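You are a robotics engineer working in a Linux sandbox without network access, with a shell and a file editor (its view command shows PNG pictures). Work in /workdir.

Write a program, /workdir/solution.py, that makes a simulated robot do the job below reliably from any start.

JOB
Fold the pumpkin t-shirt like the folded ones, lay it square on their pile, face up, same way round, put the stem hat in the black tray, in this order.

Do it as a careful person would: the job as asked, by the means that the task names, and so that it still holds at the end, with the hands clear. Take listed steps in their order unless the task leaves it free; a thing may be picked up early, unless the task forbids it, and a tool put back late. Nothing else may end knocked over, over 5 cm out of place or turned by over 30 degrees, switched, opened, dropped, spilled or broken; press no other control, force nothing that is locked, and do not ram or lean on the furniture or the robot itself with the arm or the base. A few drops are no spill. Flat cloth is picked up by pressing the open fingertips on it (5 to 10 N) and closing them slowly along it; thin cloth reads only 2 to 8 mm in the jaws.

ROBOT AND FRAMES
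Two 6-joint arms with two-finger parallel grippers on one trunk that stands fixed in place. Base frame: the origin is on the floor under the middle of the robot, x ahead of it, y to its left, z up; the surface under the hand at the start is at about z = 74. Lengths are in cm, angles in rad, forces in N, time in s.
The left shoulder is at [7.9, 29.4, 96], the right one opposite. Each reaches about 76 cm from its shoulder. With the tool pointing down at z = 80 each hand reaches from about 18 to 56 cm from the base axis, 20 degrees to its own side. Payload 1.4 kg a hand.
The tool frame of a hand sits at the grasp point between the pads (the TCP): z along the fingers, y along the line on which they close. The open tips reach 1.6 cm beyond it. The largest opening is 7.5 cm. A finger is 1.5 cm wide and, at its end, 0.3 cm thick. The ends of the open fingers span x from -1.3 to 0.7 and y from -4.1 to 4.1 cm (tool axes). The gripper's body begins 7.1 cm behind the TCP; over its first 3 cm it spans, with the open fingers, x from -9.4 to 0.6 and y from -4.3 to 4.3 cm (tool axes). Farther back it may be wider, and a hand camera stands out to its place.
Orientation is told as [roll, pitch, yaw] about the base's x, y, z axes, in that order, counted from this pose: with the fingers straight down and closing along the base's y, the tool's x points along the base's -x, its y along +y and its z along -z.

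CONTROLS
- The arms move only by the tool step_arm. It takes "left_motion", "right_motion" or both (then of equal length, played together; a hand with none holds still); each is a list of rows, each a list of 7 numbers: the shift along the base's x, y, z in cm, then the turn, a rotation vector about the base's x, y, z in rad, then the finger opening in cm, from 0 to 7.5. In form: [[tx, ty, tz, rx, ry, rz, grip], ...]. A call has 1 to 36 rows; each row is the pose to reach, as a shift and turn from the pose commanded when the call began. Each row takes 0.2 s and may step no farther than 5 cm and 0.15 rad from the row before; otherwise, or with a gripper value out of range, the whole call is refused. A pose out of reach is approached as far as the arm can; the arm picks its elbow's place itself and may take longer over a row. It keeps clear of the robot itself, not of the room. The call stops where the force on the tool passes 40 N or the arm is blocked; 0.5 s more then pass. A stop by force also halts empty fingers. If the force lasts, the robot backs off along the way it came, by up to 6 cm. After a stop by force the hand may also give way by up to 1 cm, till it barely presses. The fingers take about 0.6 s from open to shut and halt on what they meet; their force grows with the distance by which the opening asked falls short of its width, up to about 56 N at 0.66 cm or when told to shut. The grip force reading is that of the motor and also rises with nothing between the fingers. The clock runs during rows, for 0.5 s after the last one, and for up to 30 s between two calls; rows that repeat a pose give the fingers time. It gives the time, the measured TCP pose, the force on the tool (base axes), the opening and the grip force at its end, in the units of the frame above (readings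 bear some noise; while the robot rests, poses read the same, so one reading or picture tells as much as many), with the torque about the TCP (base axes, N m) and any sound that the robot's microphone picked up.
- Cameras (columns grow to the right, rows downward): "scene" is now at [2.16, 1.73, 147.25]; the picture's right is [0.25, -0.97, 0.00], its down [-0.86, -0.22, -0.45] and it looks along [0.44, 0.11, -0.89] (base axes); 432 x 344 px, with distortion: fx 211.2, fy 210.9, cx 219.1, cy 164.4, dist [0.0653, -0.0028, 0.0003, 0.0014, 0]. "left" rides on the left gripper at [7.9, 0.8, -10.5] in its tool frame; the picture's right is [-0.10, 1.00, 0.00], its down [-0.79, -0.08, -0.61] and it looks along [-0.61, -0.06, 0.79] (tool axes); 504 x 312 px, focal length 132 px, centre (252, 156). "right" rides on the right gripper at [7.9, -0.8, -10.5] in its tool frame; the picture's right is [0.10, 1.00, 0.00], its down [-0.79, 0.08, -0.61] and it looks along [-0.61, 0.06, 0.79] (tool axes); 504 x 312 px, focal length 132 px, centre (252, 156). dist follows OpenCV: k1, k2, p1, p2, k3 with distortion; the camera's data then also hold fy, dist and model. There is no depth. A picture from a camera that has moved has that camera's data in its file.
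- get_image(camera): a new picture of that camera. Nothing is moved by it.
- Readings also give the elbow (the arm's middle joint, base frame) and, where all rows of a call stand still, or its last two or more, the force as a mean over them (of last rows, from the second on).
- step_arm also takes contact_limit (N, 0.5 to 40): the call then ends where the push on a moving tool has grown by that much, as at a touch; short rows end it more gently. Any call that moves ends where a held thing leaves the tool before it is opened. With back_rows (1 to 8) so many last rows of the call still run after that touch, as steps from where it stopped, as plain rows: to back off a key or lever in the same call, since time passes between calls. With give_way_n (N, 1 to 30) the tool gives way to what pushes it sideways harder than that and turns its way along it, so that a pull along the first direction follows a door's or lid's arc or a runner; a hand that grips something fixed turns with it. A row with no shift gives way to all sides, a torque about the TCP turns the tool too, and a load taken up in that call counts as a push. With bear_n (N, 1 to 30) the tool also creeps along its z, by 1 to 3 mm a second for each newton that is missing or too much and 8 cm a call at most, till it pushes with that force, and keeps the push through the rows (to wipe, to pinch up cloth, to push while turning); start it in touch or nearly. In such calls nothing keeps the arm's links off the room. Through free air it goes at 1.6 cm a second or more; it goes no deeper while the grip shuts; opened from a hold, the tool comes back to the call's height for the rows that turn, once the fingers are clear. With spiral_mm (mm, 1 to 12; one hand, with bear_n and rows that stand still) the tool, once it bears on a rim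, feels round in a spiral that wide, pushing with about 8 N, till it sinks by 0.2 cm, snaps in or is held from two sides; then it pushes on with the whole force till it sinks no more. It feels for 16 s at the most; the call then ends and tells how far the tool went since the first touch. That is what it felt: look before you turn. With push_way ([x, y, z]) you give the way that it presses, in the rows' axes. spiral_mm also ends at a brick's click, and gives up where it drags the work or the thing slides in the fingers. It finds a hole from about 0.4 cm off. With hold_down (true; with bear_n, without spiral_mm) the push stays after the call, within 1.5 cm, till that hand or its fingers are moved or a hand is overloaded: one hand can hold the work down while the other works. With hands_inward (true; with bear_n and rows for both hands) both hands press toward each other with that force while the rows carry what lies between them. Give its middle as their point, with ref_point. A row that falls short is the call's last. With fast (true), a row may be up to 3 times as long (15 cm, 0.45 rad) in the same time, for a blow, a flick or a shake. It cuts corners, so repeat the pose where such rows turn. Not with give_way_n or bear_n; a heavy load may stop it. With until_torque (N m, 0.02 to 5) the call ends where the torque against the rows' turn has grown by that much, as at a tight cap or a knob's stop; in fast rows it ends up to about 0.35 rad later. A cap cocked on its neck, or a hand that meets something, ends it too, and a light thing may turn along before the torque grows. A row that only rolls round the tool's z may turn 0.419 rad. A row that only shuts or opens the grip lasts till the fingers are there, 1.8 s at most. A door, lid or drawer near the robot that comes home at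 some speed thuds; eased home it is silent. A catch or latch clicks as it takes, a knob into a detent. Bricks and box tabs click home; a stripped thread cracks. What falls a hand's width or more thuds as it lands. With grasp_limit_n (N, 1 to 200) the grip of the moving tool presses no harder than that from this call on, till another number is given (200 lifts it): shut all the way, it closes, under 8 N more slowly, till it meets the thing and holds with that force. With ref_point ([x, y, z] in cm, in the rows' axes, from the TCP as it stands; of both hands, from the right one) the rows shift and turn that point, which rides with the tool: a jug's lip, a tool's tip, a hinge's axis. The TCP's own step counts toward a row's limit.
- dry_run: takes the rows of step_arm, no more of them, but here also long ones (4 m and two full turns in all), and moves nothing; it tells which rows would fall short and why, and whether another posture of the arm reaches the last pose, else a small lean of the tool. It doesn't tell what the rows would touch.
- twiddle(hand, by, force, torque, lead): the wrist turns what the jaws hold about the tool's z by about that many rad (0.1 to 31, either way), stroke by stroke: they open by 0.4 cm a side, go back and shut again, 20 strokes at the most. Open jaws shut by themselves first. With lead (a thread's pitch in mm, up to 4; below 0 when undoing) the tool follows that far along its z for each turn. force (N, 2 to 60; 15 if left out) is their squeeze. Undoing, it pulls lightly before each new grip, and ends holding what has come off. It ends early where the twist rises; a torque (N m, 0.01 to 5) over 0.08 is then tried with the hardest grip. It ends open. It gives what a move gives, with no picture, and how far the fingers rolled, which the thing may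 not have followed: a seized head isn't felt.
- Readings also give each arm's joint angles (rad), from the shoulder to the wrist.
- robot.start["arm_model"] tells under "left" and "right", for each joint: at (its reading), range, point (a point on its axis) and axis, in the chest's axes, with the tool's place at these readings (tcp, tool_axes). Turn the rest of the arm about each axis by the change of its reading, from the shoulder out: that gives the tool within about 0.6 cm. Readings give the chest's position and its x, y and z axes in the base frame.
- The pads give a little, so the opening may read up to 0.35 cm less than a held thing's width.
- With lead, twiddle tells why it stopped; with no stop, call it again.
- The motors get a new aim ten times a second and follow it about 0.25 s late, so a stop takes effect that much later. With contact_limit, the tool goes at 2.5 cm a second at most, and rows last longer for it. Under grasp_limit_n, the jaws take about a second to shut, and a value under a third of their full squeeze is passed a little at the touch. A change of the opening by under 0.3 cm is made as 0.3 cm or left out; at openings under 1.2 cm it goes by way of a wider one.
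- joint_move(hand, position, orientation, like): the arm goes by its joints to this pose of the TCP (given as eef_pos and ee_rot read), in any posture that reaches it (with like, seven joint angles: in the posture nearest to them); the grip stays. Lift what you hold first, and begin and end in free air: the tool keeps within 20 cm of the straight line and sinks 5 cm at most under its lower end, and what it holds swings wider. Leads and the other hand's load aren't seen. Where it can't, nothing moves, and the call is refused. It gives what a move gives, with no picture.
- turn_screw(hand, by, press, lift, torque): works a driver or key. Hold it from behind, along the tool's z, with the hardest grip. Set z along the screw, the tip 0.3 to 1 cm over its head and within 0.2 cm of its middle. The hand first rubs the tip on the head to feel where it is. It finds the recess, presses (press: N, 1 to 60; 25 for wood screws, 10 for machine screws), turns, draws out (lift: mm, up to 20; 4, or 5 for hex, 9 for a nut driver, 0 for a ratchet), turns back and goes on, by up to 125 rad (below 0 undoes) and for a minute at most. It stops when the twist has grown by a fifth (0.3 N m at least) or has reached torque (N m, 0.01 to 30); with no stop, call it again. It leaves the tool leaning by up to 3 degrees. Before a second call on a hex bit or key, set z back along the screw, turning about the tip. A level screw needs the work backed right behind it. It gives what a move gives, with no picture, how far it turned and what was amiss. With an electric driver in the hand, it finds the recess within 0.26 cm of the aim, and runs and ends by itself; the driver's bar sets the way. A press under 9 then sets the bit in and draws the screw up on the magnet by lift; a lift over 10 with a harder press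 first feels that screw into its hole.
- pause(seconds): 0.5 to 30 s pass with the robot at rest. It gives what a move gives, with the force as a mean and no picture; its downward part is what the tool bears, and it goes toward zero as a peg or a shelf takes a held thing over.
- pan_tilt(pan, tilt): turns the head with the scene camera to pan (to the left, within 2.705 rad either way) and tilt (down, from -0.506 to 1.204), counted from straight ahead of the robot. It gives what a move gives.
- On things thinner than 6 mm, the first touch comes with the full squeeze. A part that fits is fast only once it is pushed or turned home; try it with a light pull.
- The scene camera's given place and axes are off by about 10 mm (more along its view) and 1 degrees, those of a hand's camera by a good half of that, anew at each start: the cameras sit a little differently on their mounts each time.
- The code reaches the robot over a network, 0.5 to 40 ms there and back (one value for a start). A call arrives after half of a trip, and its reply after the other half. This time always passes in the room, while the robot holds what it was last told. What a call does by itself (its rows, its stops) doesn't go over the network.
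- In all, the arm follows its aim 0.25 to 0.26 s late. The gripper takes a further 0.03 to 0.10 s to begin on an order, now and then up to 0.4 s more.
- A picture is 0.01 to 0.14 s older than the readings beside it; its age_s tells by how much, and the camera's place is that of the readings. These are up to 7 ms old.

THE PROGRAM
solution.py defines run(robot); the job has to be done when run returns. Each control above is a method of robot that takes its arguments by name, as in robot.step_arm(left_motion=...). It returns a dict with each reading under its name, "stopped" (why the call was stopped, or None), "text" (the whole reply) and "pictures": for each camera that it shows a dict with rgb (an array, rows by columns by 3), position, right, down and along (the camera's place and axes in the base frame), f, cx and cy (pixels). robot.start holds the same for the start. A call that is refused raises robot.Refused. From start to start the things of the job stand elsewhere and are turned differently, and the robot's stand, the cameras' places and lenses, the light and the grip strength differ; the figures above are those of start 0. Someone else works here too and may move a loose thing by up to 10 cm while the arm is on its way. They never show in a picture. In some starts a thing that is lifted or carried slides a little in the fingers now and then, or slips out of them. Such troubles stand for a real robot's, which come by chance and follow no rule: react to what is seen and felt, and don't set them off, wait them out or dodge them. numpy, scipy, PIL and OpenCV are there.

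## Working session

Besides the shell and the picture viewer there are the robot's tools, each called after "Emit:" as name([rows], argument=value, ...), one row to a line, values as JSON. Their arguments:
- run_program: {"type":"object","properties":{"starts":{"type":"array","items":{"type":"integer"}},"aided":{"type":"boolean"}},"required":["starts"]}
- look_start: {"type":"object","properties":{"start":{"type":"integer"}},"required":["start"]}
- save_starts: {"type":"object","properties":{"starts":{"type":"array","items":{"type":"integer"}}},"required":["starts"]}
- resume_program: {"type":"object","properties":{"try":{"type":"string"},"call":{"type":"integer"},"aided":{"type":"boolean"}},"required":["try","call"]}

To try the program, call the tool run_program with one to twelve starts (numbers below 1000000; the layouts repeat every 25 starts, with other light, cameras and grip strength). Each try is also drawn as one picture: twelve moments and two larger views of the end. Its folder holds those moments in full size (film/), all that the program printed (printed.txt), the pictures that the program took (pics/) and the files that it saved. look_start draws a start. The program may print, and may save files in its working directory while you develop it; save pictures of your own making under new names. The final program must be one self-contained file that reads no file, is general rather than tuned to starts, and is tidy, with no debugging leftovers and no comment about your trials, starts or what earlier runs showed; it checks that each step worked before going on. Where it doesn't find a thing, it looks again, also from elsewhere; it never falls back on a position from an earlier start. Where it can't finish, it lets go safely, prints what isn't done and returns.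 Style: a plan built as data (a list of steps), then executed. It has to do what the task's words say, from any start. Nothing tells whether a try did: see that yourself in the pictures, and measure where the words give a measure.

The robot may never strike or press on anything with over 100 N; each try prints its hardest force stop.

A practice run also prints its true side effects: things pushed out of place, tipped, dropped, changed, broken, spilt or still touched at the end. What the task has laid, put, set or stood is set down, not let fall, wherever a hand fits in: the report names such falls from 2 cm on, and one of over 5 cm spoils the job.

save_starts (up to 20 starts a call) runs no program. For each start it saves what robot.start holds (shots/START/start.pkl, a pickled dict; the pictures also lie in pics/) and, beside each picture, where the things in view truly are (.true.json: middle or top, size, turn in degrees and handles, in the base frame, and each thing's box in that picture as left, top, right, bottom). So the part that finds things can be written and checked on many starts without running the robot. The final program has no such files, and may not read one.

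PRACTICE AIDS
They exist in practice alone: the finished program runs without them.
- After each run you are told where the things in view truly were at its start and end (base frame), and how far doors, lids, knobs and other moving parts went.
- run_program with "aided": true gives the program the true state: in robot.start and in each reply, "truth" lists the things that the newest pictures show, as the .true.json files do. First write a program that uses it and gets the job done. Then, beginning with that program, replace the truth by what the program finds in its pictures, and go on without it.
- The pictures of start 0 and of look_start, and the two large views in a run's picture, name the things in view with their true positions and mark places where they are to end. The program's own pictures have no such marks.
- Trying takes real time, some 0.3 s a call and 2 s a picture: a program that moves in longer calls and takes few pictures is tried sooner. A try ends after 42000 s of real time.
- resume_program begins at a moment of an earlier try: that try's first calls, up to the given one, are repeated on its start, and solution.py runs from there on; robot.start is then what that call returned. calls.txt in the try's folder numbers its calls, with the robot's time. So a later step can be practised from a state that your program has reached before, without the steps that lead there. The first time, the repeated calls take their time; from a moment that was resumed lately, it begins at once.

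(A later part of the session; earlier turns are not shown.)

```bash
cd /workdir; ls; ls dev; cat dev/p1.py
```

```text
dev
pics
runs
shots
solution.py
start0
v
cal.py
e1.py
e10.py
e11.py
e12.py
e2.py
e3.py
e4.py
e5.py
e6.py
e7.py
e8.py
e9.py
fake.py
grid.py
k2.py
kin.py
lg.sh
lib0.py
lib1.py
lib2.py
lib3.py
lib4.py
log.txt
mv.py
p1.py
pr.py
t.py
t2.py
t3.py
tv.py
view.py
"""Fold the pumpkin t-shirt, lay it on the pile of folded ones, put the stem hat in the tray.

The shirt lies face down with its hem toward the robot. Its sides are folded in by the sleeve tips
and its hem is folded up to the collar. The packet is turned round on the table, taken by its open
end and laid over onto the pile, where it comes to lie face up with the collar away from the robot.

The scene camera tells where things are; the hand cameras guide the last centimetres.
Lengths are in cm and headings in degrees, in the base frame. A hand's pose is that of its tips.
"""
from collections import namedtuple
from dataclasses import dataclass, field

import cv2
import numpy as np
from scipy.optimize import least_squares
from scipy.spatial.transform import Rotation

UP = np.array([0, 0, 1.0])
LEVEL = np.array([1, 1, 0.0])
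SIDES = {"left": 1, "right": -1}

# The robot.
SHOULDER = {"left": np.array([6, 30, 96.0]), "right": np.array([6, -30, 96.0])}
UPPER_ARM, FOREARM, WRIST_LINK = 26.4, 25.2, 7.35
POINTING_DOWN = np.diag([-1, 1, -1.0])
TIP = np.array([0, 0, 1.6])                 # from the TCP, in tool axes
WRIST = np.array([-4.24, 0, -18.35])        # from the tips, in tool axes
CAMERA_CORNER = np.array([9.6, 0, -10.8])   # from the tips, in tool axes
PLATE_EDGE, PLATE_TOP = 16.0, 85.5          # the plate on which the arms stand
PAIR_LEAN, PAIR_GAP = 25, 12.6              # what hands side by side need to clear each other
HEAD_VIEWS = [(0.15, 1.05), (0.15, 0.9), (0.45, 1.1), (-0.2, 1.05)]

# The things. The shirt's outline is given as (u from the hem, v from the middle).
TABLE = 74.0
HEM_CORNER, SLEEVE_TIP, NECK_POINT, NAPE = (0, 15.05), (30.6, 23), (39.7, 5.1), (38.5, 0)
OPEN_SIDE = [HEM_CORNER, (22.7, 15), (22.3, 18.8), SLEEVE_TIP, (35, 16), NECK_POINT]
PILE_HEIGHT, LAID_HEIGHT = 4.1, 6.5
TRAY_SIZE, TRAY_HEIGHT, TRAY_FLOOR = 10.0, 1.8, 0.4
HAT_BRIM, HAT_STEM = 1.0, 3.9               # heights of the leaves and of the grip on the stem


class Trouble(Exception):
    """A step did not go as planned."""


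# ---------------------------------------------------------------- geometry

def vec(*values):
    return np.array(values, float)


def unit(v):
    return v / np.linalg.norm(v)


def wrap(deg):
    return (deg + 180) % 360 - 180


def direction(deg):
    return vec(np.cos(np.radians(deg)), np.sin(np.radians(deg)), 0)


def heading(v):
    return np.degrees(np.arctan2(v[1], v[0]))


def at_height(point, z):
    return vec(point[0], point[1], z)


def distance(a, b):
    """Distance along the table."""
    return np.hypot(a[0] - b[0], a[1] - b[1])


def rotation(rotvec):
    return Rotation.from_rotvec(rotvec).as_matrix()


def blend(first, last, share):
    """The orientation that lies the given share of the way between two others."""
    return rotation(Rotation.from_matrix(last @ first.T).as_rotvec() * share) @ first


def leaned(axes, toward, deg):
    """The tool's axes after its body has leaned over toward a level direction."""
    return rotation(np.cross(UP, toward) * np.radians(deg)) @ axes


def upright(yaw):
    return rotation(UP * np.radians(yaw)) @ POINTING_DOWN


class Frame:
    """A place and heading on the table: u runs along the heading, v to its left."""

    def __init__(self, origin, deg):
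        self.origin, self.deg = at_height(origin, TABLE), wrap(deg)
        self.u, self.v = direction(deg), direction(deg + 90)

    def at(self, u, v, z=0.0):
        return self.origin + u * self.u + v * self.v + z * UP

    def local(self, points):
        offset = np.asarray(points)[..., :2] - self.origin[:2]
        return offset @ self.u[:2], offset @ self.v[:2]

    def polygon(self, corners):
        return np.array([self.at(u, v) for u, v in corners])

    def shifted(self, by):
        return Frame(self.origin + by, self.deg)


# ---------------------------------------------------------------- the arms

def posture(hand, tip, axes):
    """Reach to spare (cm), wrist pitch and wrist roll (rad) of an arm with its tool so placed."""
    wrist = tip + axes @ WRIST - SHOULDER[hand]
    out = unit(wrist * LEVEL)
    across = np.cross(UP, out)
    along = axes[:, 2]
    link = unit(along - (along @ across) * across)
    span = vec(wrist @ out - 2, wrist[2]) - WRIST_LINK * vec(link @ out, link[2])
    length = np.linalg.norm(span)
    bend = np.arccos(np.clip((length**2 + FOREARM**2 - UPPER_ARM**2) / (2 * length * FOREARM), -1, 1))
    pitch = np.arctan2(span[1], span[0]) - bend - np.arctan2(link[2], link @ out) - 0.25
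    normal = np.cross(across, link)
    roll = np.arctan2(axes[:, 0] @ np.cross(normal, along), axes[:, 0] @ normal)
    return UPPER_ARM + FOREARM - length, pitch, roll


def reaches(hand, tip, axes, spare=2.5):
    slack, pitch, roll = posture(hand, tip, axes)
    return slack > spare and pitch < 1.3 and abs(roll) < 1.9


def least_lean(hand, tip, yaw, toward=None, spare=3.0):
    """The most upright tool axes that reach a place, leaning toward the shoulder or as told."""
    if toward is None:
        toward = unit((SHOULDER[hand] - tip) * LEVEL)
    for deg in range(60):
        axes = leaned(upright(yaw), toward, deg)
        if reaches(hand, tip, axes, spare):
            return axes
    raise Trouble(f"the {hand} hand does not reach {np.round(tip)}")


def within_joints(hand, tip, axes):
    """The given axes, leaned and rolled no more than the joints' ranges make necessary."""
    back = unit((SHOULDER[hand] - tip) * LEVEL)
    for _ in range(150):
        slack, pitch, roll = posture(hand, tip, axes)
        if slack < 1.8 or pitch > 1.52:
            axes = leaned(axes, back, 0.5)
        elif abs(roll) > 2.0:
            axes = axes @ rotation(UP * np.sign(roll) * 0.01)
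        else:
            break
    return axes


def paired(hand, tip, deg, pitch=0.0):
    """Tool axes for work side by side: closing along a heading, leaning apart, pitched forward."""
    side = SIDES[hand]
    for lean in range(PAIR_LEAN, PAIR_LEAN + 11):
        axes = leaned(upright(deg - 90 * side), direction(deg + 90 * side), lean)
        axes = leaned(axes, direction(deg), pitch)
        if posture(hand, tip, axes)[0] > 2.5:
            break
    return axes


Pose = namedtuple("Pose", "tip axes grip", defaults=(None, None, None))

ASIDE = {"left": Pose(vec(36, 42, 88), leaned(upright(20), direction(153), 11), 3),
         "right": Pose(vec(32, -24, 90), leaned(upright(45), direction(-90), 20), 3)}
PARKED = {"left": Pose(vec(24, 50, 98), leaned(upright(45), direction(-135), 17), 4),
          "right": Pose(vec(24, -45, 98), leaned(upright(-30), direction(140), 16), 4)}


class Arms:
    """Moves the hands along ways of poses. What a pose leaves open stays as it is."""

    def __init__(self, robot):
        self.robot, self.reply = robot, robot.start
        self.aim = {hand: self.pose(hand) for hand in SIDES}

    def pose(self, hand):
        axes = Rotation.from_euler("xyz", self.reply[hand + "_ee_rot"]).as_matrix() @ POINTING_DOWN
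        tip = np.array(self.reply[hand + "_eef_pos"]) + axes @ TIP
        return Pose(tip, axes, float(np.clip(self.reply[hand + "_opening"], 0, 7.5)))

    def lag(self, hand):
        """How far the aim lies beyond the place that the soft arm has got to."""
        return self.aim[hand].tip - self.pose(hand).tip

    def holds(self, hand, least=0.09):
        return self.aim[hand].grip == 0 and self.pose(hand).grip > least

    def move(self, ways, step=4.8, turn=0.145, **options):
        rows = [{hand: self.aim[hand] for hand in ways}]
        for poses in zip(*ways.values()):
            goal = {hand: Pose(*(old if new is None else new for new, old in zip(pose, rows[-1][hand])))
                    for hand, pose in zip(ways, poses)}
            for row in self._divide(rows[-1], self._reachable(goal), step, turn):
                rows += self._divide(rows[-1], self._reachable(row), 4.9, 0.148)
        self.play({hand: [row[hand] for row in rows[1:]] for hand in ways}, **options)

    def play(self, paths, **options):
        """Send rows as they are, in as many calls as it takes."""
        for first in range(0, len(next(iter(paths.values()))), 36):
            part = {hand: path[first:first + 36] for hand, path in paths.items()}
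            motions = {hand + "_motion": [self._row(hand, pose) for pose in path]
                       for hand, path in part.items()}
            self.reply = self.robot.step_arm(**motions, **options)
            stopped = self.reply["stopped"]
            for hand, path in part.items():
                self._note_aim(hand, path[-1], "bear_n" in options)
            if stopped and "contact_limit" in options:
                return
            if stopped:
                raise Trouble(stopped)

    def bear(self, paths, force):
        self.play(paths, bear_n=force, push_way=[0, 0, -1])

    def press(self, hands, force):
        self.bear({hand: [self.aim[hand]] * 8 for hand in hands}, force)

    def _note_aim(self, hand, goal, bearing):
        reached = self.pose(hand)
        if self.reply["stopped"] or "out of reach" in self.reply["text"]:
            goal = reached._replace(grip=goal.grip)
        elif bearing:
            give = 0.3 + (distance(goal.tip, SHOULDER[hand]) / 42) ** 2
            goal = goal._replace(tip=at_height(goal.tip, reached.tip[2] - give))
        self.aim[hand] = goal

    def _row(self, hand, pose):
        start = self.aim[hand]
        shift = (pose.tip - pose.axes @ TIP) - (start.tip - start.axes @ TIP)
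        turn = Rotation.from_matrix(pose.axes @ start.axes.T).as_rotvec()
        return [float(x) for x in (*shift, *turn, pose.grip)]

    @staticmethod
    def _reachable(row):
        return {hand: pose._replace(axes=within_joints(hand, pose.tip, pose.axes))
                for hand, pose in row.items()}

    @staticmethod
    def _divide(first, last, step, turn):
        count = 1
        for hand, a in first.items():
            b = last[hand]
            count = max(count, np.linalg.norm(b.tip - a.tip) / step,
                        np.linalg.norm(b.tip - a.tip - (b.axes - a.axes) @ TIP) / 4.9,
                        Rotation.from_matrix(b.axes @ a.axes.T).magnitude() / turn)
        return [{hand: Pose(a.tip + (last[hand].tip - a.tip) * share,
                            blend(a.axes, last[hand].axes, share),
                            a.grip + (last[hand].grip - a.grip) * share) for hand, a in first.items()}
                for share in np.linspace(0, 1, int(np.ceil(count)) + 1)[1:]]

    def rise(self, hands, z=86.0):
        low = [hand for hand in hands if self.aim[hand].tip[2] < z - 0.5]
        if low:
            self.move({hand: [Pose(at_height(self.aim[hand].tip, z))] for hand in low})

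    def park(self, hands=tuple(SIDES)):
        """Take the hands out of the scene camera's view."""
        away = [hand for hand in hands if np.linalg.norm(self.aim[hand].tip - PARKED[hand].tip) > 3]
        if away:
            self.rise(away)
            self.move({hand: [ASIDE[hand], PARKED[hand]] for hand in away})

    def come(self, goals):
        """Bring hands from wherever they are to poses in free air over the table."""
        parked = {hand: np.linalg.norm(self.aim[hand].tip - PARKED[hand].tip) < 3 for hand in goals}
        self.rise(goals, 82.0)
        self.move({hand: [ASIDE[hand] if parked[hand] else Pose(), goal] for hand, goal in goals.items()})


# ---------------------------------------------------------------- pictures

GRID = 0.25


def project(picture, points):
    """Columns and rows at which points show."""
    offset = np.asarray(points, float) - picture["position"]
    depth = offset @ picture["along"]
    x, y = (offset @ picture[axis] / np.maximum(depth, 1e-3) for axis in ("right", "down"))
    if "dist" in picture:
        k1, k2, p1, p2, k3 = picture["dist"]
        r = np.minimum(x * x + y * y, 4)
        scale = 1 + k1 * r + k2 * r**2 + k3 * r**3
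        x, y = (x * scale + 2 * p1 * x * y + p2 * (r + 2 * x * x),
                y * scale + p1 * (r + 2 * y * y) + 2 * p2 * x * y)
    return (np.where(depth > 0, picture["cx"] + picture["f"] * x, -9),
            np.where(depth > 0, picture["cy"] + picture.get("fy", picture["f"]) * y, -9))


class TopView:
    """A picture redrawn as a map of the level plane at height z. What it doesn't show is black."""

    def __init__(self, picture, z, centre=(44, 4), half=(32, 52), grid=GRID):
        self.z, self.grid, self.corner = z, grid, vec(*centre[:2]) - half
        counts = np.round(2 * np.ones(2) * half / grid).astype(int) + 1
        x, y = np.meshgrid(*(low + np.arange(n) * grid for low, n in zip(self.corner, counts)))
        self.points = np.stack([x, y, np.full_like(x, z)], -1)
        columns, rows = (np.clip(a, -9, 9999).astype("f4") for a in project(picture, self.points))
        self.rgb = cv2.remap(picture["rgb"].astype("f4"), columns, rows, cv2.INTER_LINEAR)
        self.shown = self.rgb.max(-1) > 3

    def redness(self):
        return (self.rgb[..., 0] - self.rgb[..., 1]) / (self.rgb.sum(-1) + 12)

    def orange(self):
        return self.redness() > 0.11

    def mat_colour(self):
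        return np.median(self.rgb[self.shown & ~self.orange()], axis=0)

    def leaf_green(self):
        red, green, blue = np.moveaxis(self.rgb / self.mat_colour(), -1, 0)
        return (green > 1.35 * blue + 0.05) & (green > 1.1 * red)

    def darkness(self):
        return 1 - self.rgb[..., 1] / self.mat_colour()[1]

    def patches(self, mask, least_area, trim=3):
        """The connected parts of a mask, with their holes filled and thin lines left out."""
        filled = np.zeros(mask.shape, "u1")
        cv2.drawContours(filled, self._contours(mask.astype("u1")), -1, 1, cv2.FILLED)
        filled = cv2.morphologyEx(filled, cv2.MORPH_OPEN, np.ones((trim, trim)))
        found = []
        for contour in self._contours(filled):
            if cv2.contourArea(contour) * self.grid**2 > least_area:
                inside = cv2.drawContours(np.zeros_like(filled), [contour], -1, 1, cv2.FILLED) > 0
                outline = self.points[contour[:, 0, 1], contour[:, 0, 0]]
                found.append(Patch(self.points[inside], outline, self.points[inside & ~mask], self.grid))
        return found

    @staticmethod
    def _contours(mask):
        return cv2.findContours(mask, cv2.RETR_EXTERNAL, cv2.CHAIN_APPROX_NONE)[0]


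class Patch:
    """A region of a top view: its points, its outline and the points of its holes."""

    def __init__(self, points, outline, holes, grid):
        self.points, self.outline, self.holes = points, outline, holes
        self.area, self.centre = len(points) * grid**2, points.mean(0)
        self.frame = self.length = self.width = self.fill = None

    def boxed(self, deg):
        """Fit the smallest rectangle whose length runs within 40 degrees of a heading."""
        boxes = []
        for angle in deg + np.arange(-40, 40.5, 1.0):
            low, high = np.percentile(Frame(self.centre, angle).local(self.points[::3]), [2, 98], axis=1)
            boxes.append((np.prod(high - low), angle, (low + high) / 2, (high - low) / 0.96))
        _, angle, middle, (self.length, self.width) = min(boxes, key=lambda box: box[0])
        self.frame = Frame(Frame(self.centre, angle).at(*middle), angle)
        self.fill = self.area / (self.length * self.width)
        return self


def nearest(patches, point):
    return min(patches, key=lambda patch: distance(patch.centre, point), default=None)


def shirt_outline(folded=(), half_width=9.0):
    """The shirt's outline with the given sides (+1 left, -1 right) folded in."""
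    folded_side = [(0, half_width), (37.9, half_width), NECK_POINT]
    left, right = ([(u, side * v) for u, v in (folded_side if side in folded else OPEN_SIDE)]
                   for side in (1, -1))
    return np.array(left + [NAPE] + right[::-1])


def fit_outline(picture, patch, corners, guess):
    """The frame in which an outline fits a patch best, and the share of the patch's edge it meets."""
    eye = picture["position"]
    hidden = eye[0] + (PLATE_EDGE - eye[0]) * (eye[2] - TABLE) / (eye[2] - PLATE_TOP)
    points = patch.outline[patch.outline[:, 0] > hidden + 2.5][::2]
    edges = np.roll(corners, -1, 0) - corners

    def gaps(x):
        offset = np.stack(Frame(x[:2], x[2]).local(points), 1)[:, None] - corners
        share = np.clip((offset * edges).sum(-1) / (edges**2).sum(-1), 0, 1)
        return np.linalg.norm(offset - share[..., None] * edges, axis=-1).min(1)

    x = vec(*guess.origin[:2], guess.deg)
    for scale in (3.0, 0.7):
        x = least_squares(gaps, x, loss="cauchy", f_scale=scale).x
    return Frame(x[:2], x[2]), np.mean(gaps(x) < 1.5)


def cloth_patches(picture, z):
    view = TopView(picture, TABLE + z)
    return view.patches(view.orange(), 150)


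def find_spread_shirt(picture):
    for patch in cloth_patches(picture, 0.3):
        if patch.area > 900:
            guesses = (Frame(patch.centre - 20.5 * direction(deg), deg) for deg in (0, -20, 20))
            frame, share = max((fit_outline(picture, patch, shirt_outline(), guess) for guess in guesses),
                               key=lambda fit: fit[1])
            if share > 0.75:
                return frame, patch
    return None


def find_pile(picture, near):
    """The folded shirts: a filled rectangle of cloth with the dark face printed on it."""
    boxes = [patch.boxed(0) for patch in cloth_patches(picture, PILE_HEIGHT) if patch.area < 500]
    return nearest([box for box in boxes if 15 < box.width < 23 and 15 < box.length < 25
                    and box.fill > 0.88 and len(box.holes) * GRID**2 > 10], near)


def find_tray(picture, near):
    view = TopView(picture, TABLE + TRAY_HEIGHT / 2)
    dark = (view.darkness() > 0.4) & view.shown & ~view.orange()
    boxes = [patch.boxed(0) for patch in view.patches(dark, 60, trim=9) if patch.area < 160]
    tray = nearest([box for box in boxes if box.fill > 0.9 and abs(box.length - TRAY_SIZE) < 2.5
                    and abs(box.width - TRAY_SIZE) < 2.5], near)
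    return tray and tray.frame


def find_hat(picture, near, within=None):
    """The middle of the hat's leaves, on the table."""
    area = {"centre": near, "half": within, "grid": 0.1} if within else {"grid": 0.2}
    view = TopView(picture, TABLE + HAT_BRIM, **area)
    hats = []
    for patch in view.patches(view.leaf_green(), 4):
        middle, radius = cv2.minEnclosingCircle(patch.outline[:, :2].astype("f4"))
        if 1.5 < radius < 4:
            hats.append(at_height(middle, TABLE))
    return min(hats, key=lambda hat: distance(hat, near), default=None)


def match(picture, outline, around, levels, evidence=None, size=4.0, search=3.5):
    """The shift that fits an upright prism best to a picture, judged near one point, and how well."""
    grid = 0.1
    view = TopView(picture, np.mean(levels), around, size, grid)
    weight = evidence(view) if evidence else (view.redness() - 0.11) / 0.1 * (view.rgb.max(-1) > 25)
    weight = (np.clip(weight, -1, 1) * view.shown).astype("f4")
    margin = int(round(search / grid))
    shape = np.zeros(np.add(weight.shape, 2 * margin), "u1")
    eye = picture["position"]
    for z in np.linspace(*levels, 4):
        seen = eye[:2] + (outline[:, :2] - eye[:2]) * (eye[2] - view.z) / (eye[2] - z)
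        cv2.fillPoly(shape, [np.round(((seen - view.corner) / grid + margin) * 16).astype("i4")],
                     255, cv2.LINE_8, 4)
    score = cv2.matchTemplate(shape.astype("f4") / 127.5 - 1, weight, cv2.TM_CCORR)
    score /= np.abs(weight).sum() + 1
    shift_y, shift_x = (margin - np.indices(score.shape)) * grid
    best = np.argmax(score - 0.025 * (shift_x**2 + shift_y**2) / search**2)
    return vec(shift_x.flat[best], shift_y.flat[best], 0), score.flat[best]


def mount_error(picture, pose):
    """How far a hand camera sits from its given place (tool axes), judged by its own finger tips."""
    tips = np.array([pose.tip + pose.axes @ vec(0.45, side * (pose.grip / 2 + 0.15), 0) for side in (-1, 1)])
    seen = []
    for column, row in np.stack(project(picture, tips), 1).astype(int):
        window = picture["rgb"][row - 18:row + 20, column - 17:column + 18].max(2).astype("f4")
        window = cv2.resize(window, None, fx=4, fy=4, interpolation=cv2.INTER_CUBIC)
        dark, bright = np.percentile(window[-16:], 8), np.percentile(window[:24], 20)
        labels = cv2.connectedComponents((window < (dark + bright) / 2).astype("u1"))[1]
        if bright < 1.7 * dark or not labels[-1].any():
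            return None
        rows, columns = np.nonzero(labels == np.bincount(labels[-1][labels[-1] > 0]).argmax())
        if rows.min() < 8:
            return None
        seen.append([column - 17.5 + (columns[rows < rows.min() + 6].mean() + 0.5) / 4,
                     row - 18.5 + (rows.min() + 2.5) / 4])

    def misses(error):
        moved = {**picture, "position": picture["position"] + pose.axes @ error}
        return (np.stack(project(moved, tips), 1) - seen).ravel()

    fit = least_squares(misses, np.zeros(3))
    return fit.x if np.abs(fit.fun).max() < 4 else None


class Eyes:
    def __init__(self, robot, arms):
        self.robot, self.arms = robot, arms
        self.head = None
        self.mount = {hand: np.zeros(3) for hand in SIDES}

    def picture(self, camera):
        return self.robot.get_image(camera=camera)["pictures"][camera]

    def find(self, name, finder):
        """Look for a thing with the hands out of the way, from other head poses too if need be."""
        self.arms.park()
        for view in HEAD_VIEWS:
            if view != self.head:
                self.robot.pan_tilt(pan=view[0], tilt=view[1])
                self.head = view
            found = finder(self.picture("scene"))
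            if found is not None:
                return found
        raise Trouble(f"the {name} is not to be seen")

    def from_hand(self, hand):
        """A hand camera's picture, with its mount corrected and the fingers blacked out."""
        picture, pose = self.picture(hand), self.arms.pose(hand)
        picture = {**picture, "position": picture["position"] + pose.axes @ self.mount[hand],
                   "rgb": picture["rgb"].copy()}
        finger = np.array([(x, y, 0.15) for x in (-1.4, 0.8) for y in (-0.25, 0.6)]
                          + [(x, y, -7) for x in (-2.5, 2.5) for y in (-0.3, 4.5)])
        for side in (-1, 1):
            corners = pose.tip + ((finger + vec(0, pose.grip / 2, 0)) * vec(1, side, 1)) @ pose.axes.T
            hull = cv2.convexHull(np.stack(project(picture, corners), 1).astype("i4"))
            cv2.fillConvexPoly(picture["rgb"], hull, (0, 0, 0))
        return picture
```

```bash
cd /workdir; cat dev/tv.py
```

```text
# offline test of the scene finders on stored pictures
import sys,time,glob,pickle,json
exec(open('p1.py').read())
from view import load
np.set_printoptions(precision=1,suppress=True,linewidth=200)
def T(th,n): return [t for t in th if t['name']==n]
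for run in [f'14_{s}' for s in range(12)]+[f'15_{s}' for s in (25,26,30,31,32,34,0,1,5,6,7,9)]:
    p,r,_=load(run,'B'); th=r['truth']; t0=time.time()
    c=np.array(T(th,'pumpkin t-shirt')[0]['centre']); pile=find_pile(p,c); tp=max(T(th,'folded pumpkin t-shirt'),key=lambda t:t['centre'][2])
    tray=find_tray(p,pile.centre); hat=find_hat(p,tray.origin)
    print(run,'pile',pile.frame.origin[:2]-tp['centre'][:2],round(pile.frame.deg-tp['yaw']-90,1),np.array([pile.length,pile.width,pile.fill*100]),'face',np.array(pile.frame.local(pile.holes.mean(0))),len(pile.holes)/16,'| tray',tray.origin[:2]-T(th,'black tray')[0]['centre'][:2],tray.deg,'hat',hat[:2]-T(th,'stem hat')[0]['centre'][:2],round(time.time()-t0,1))
```

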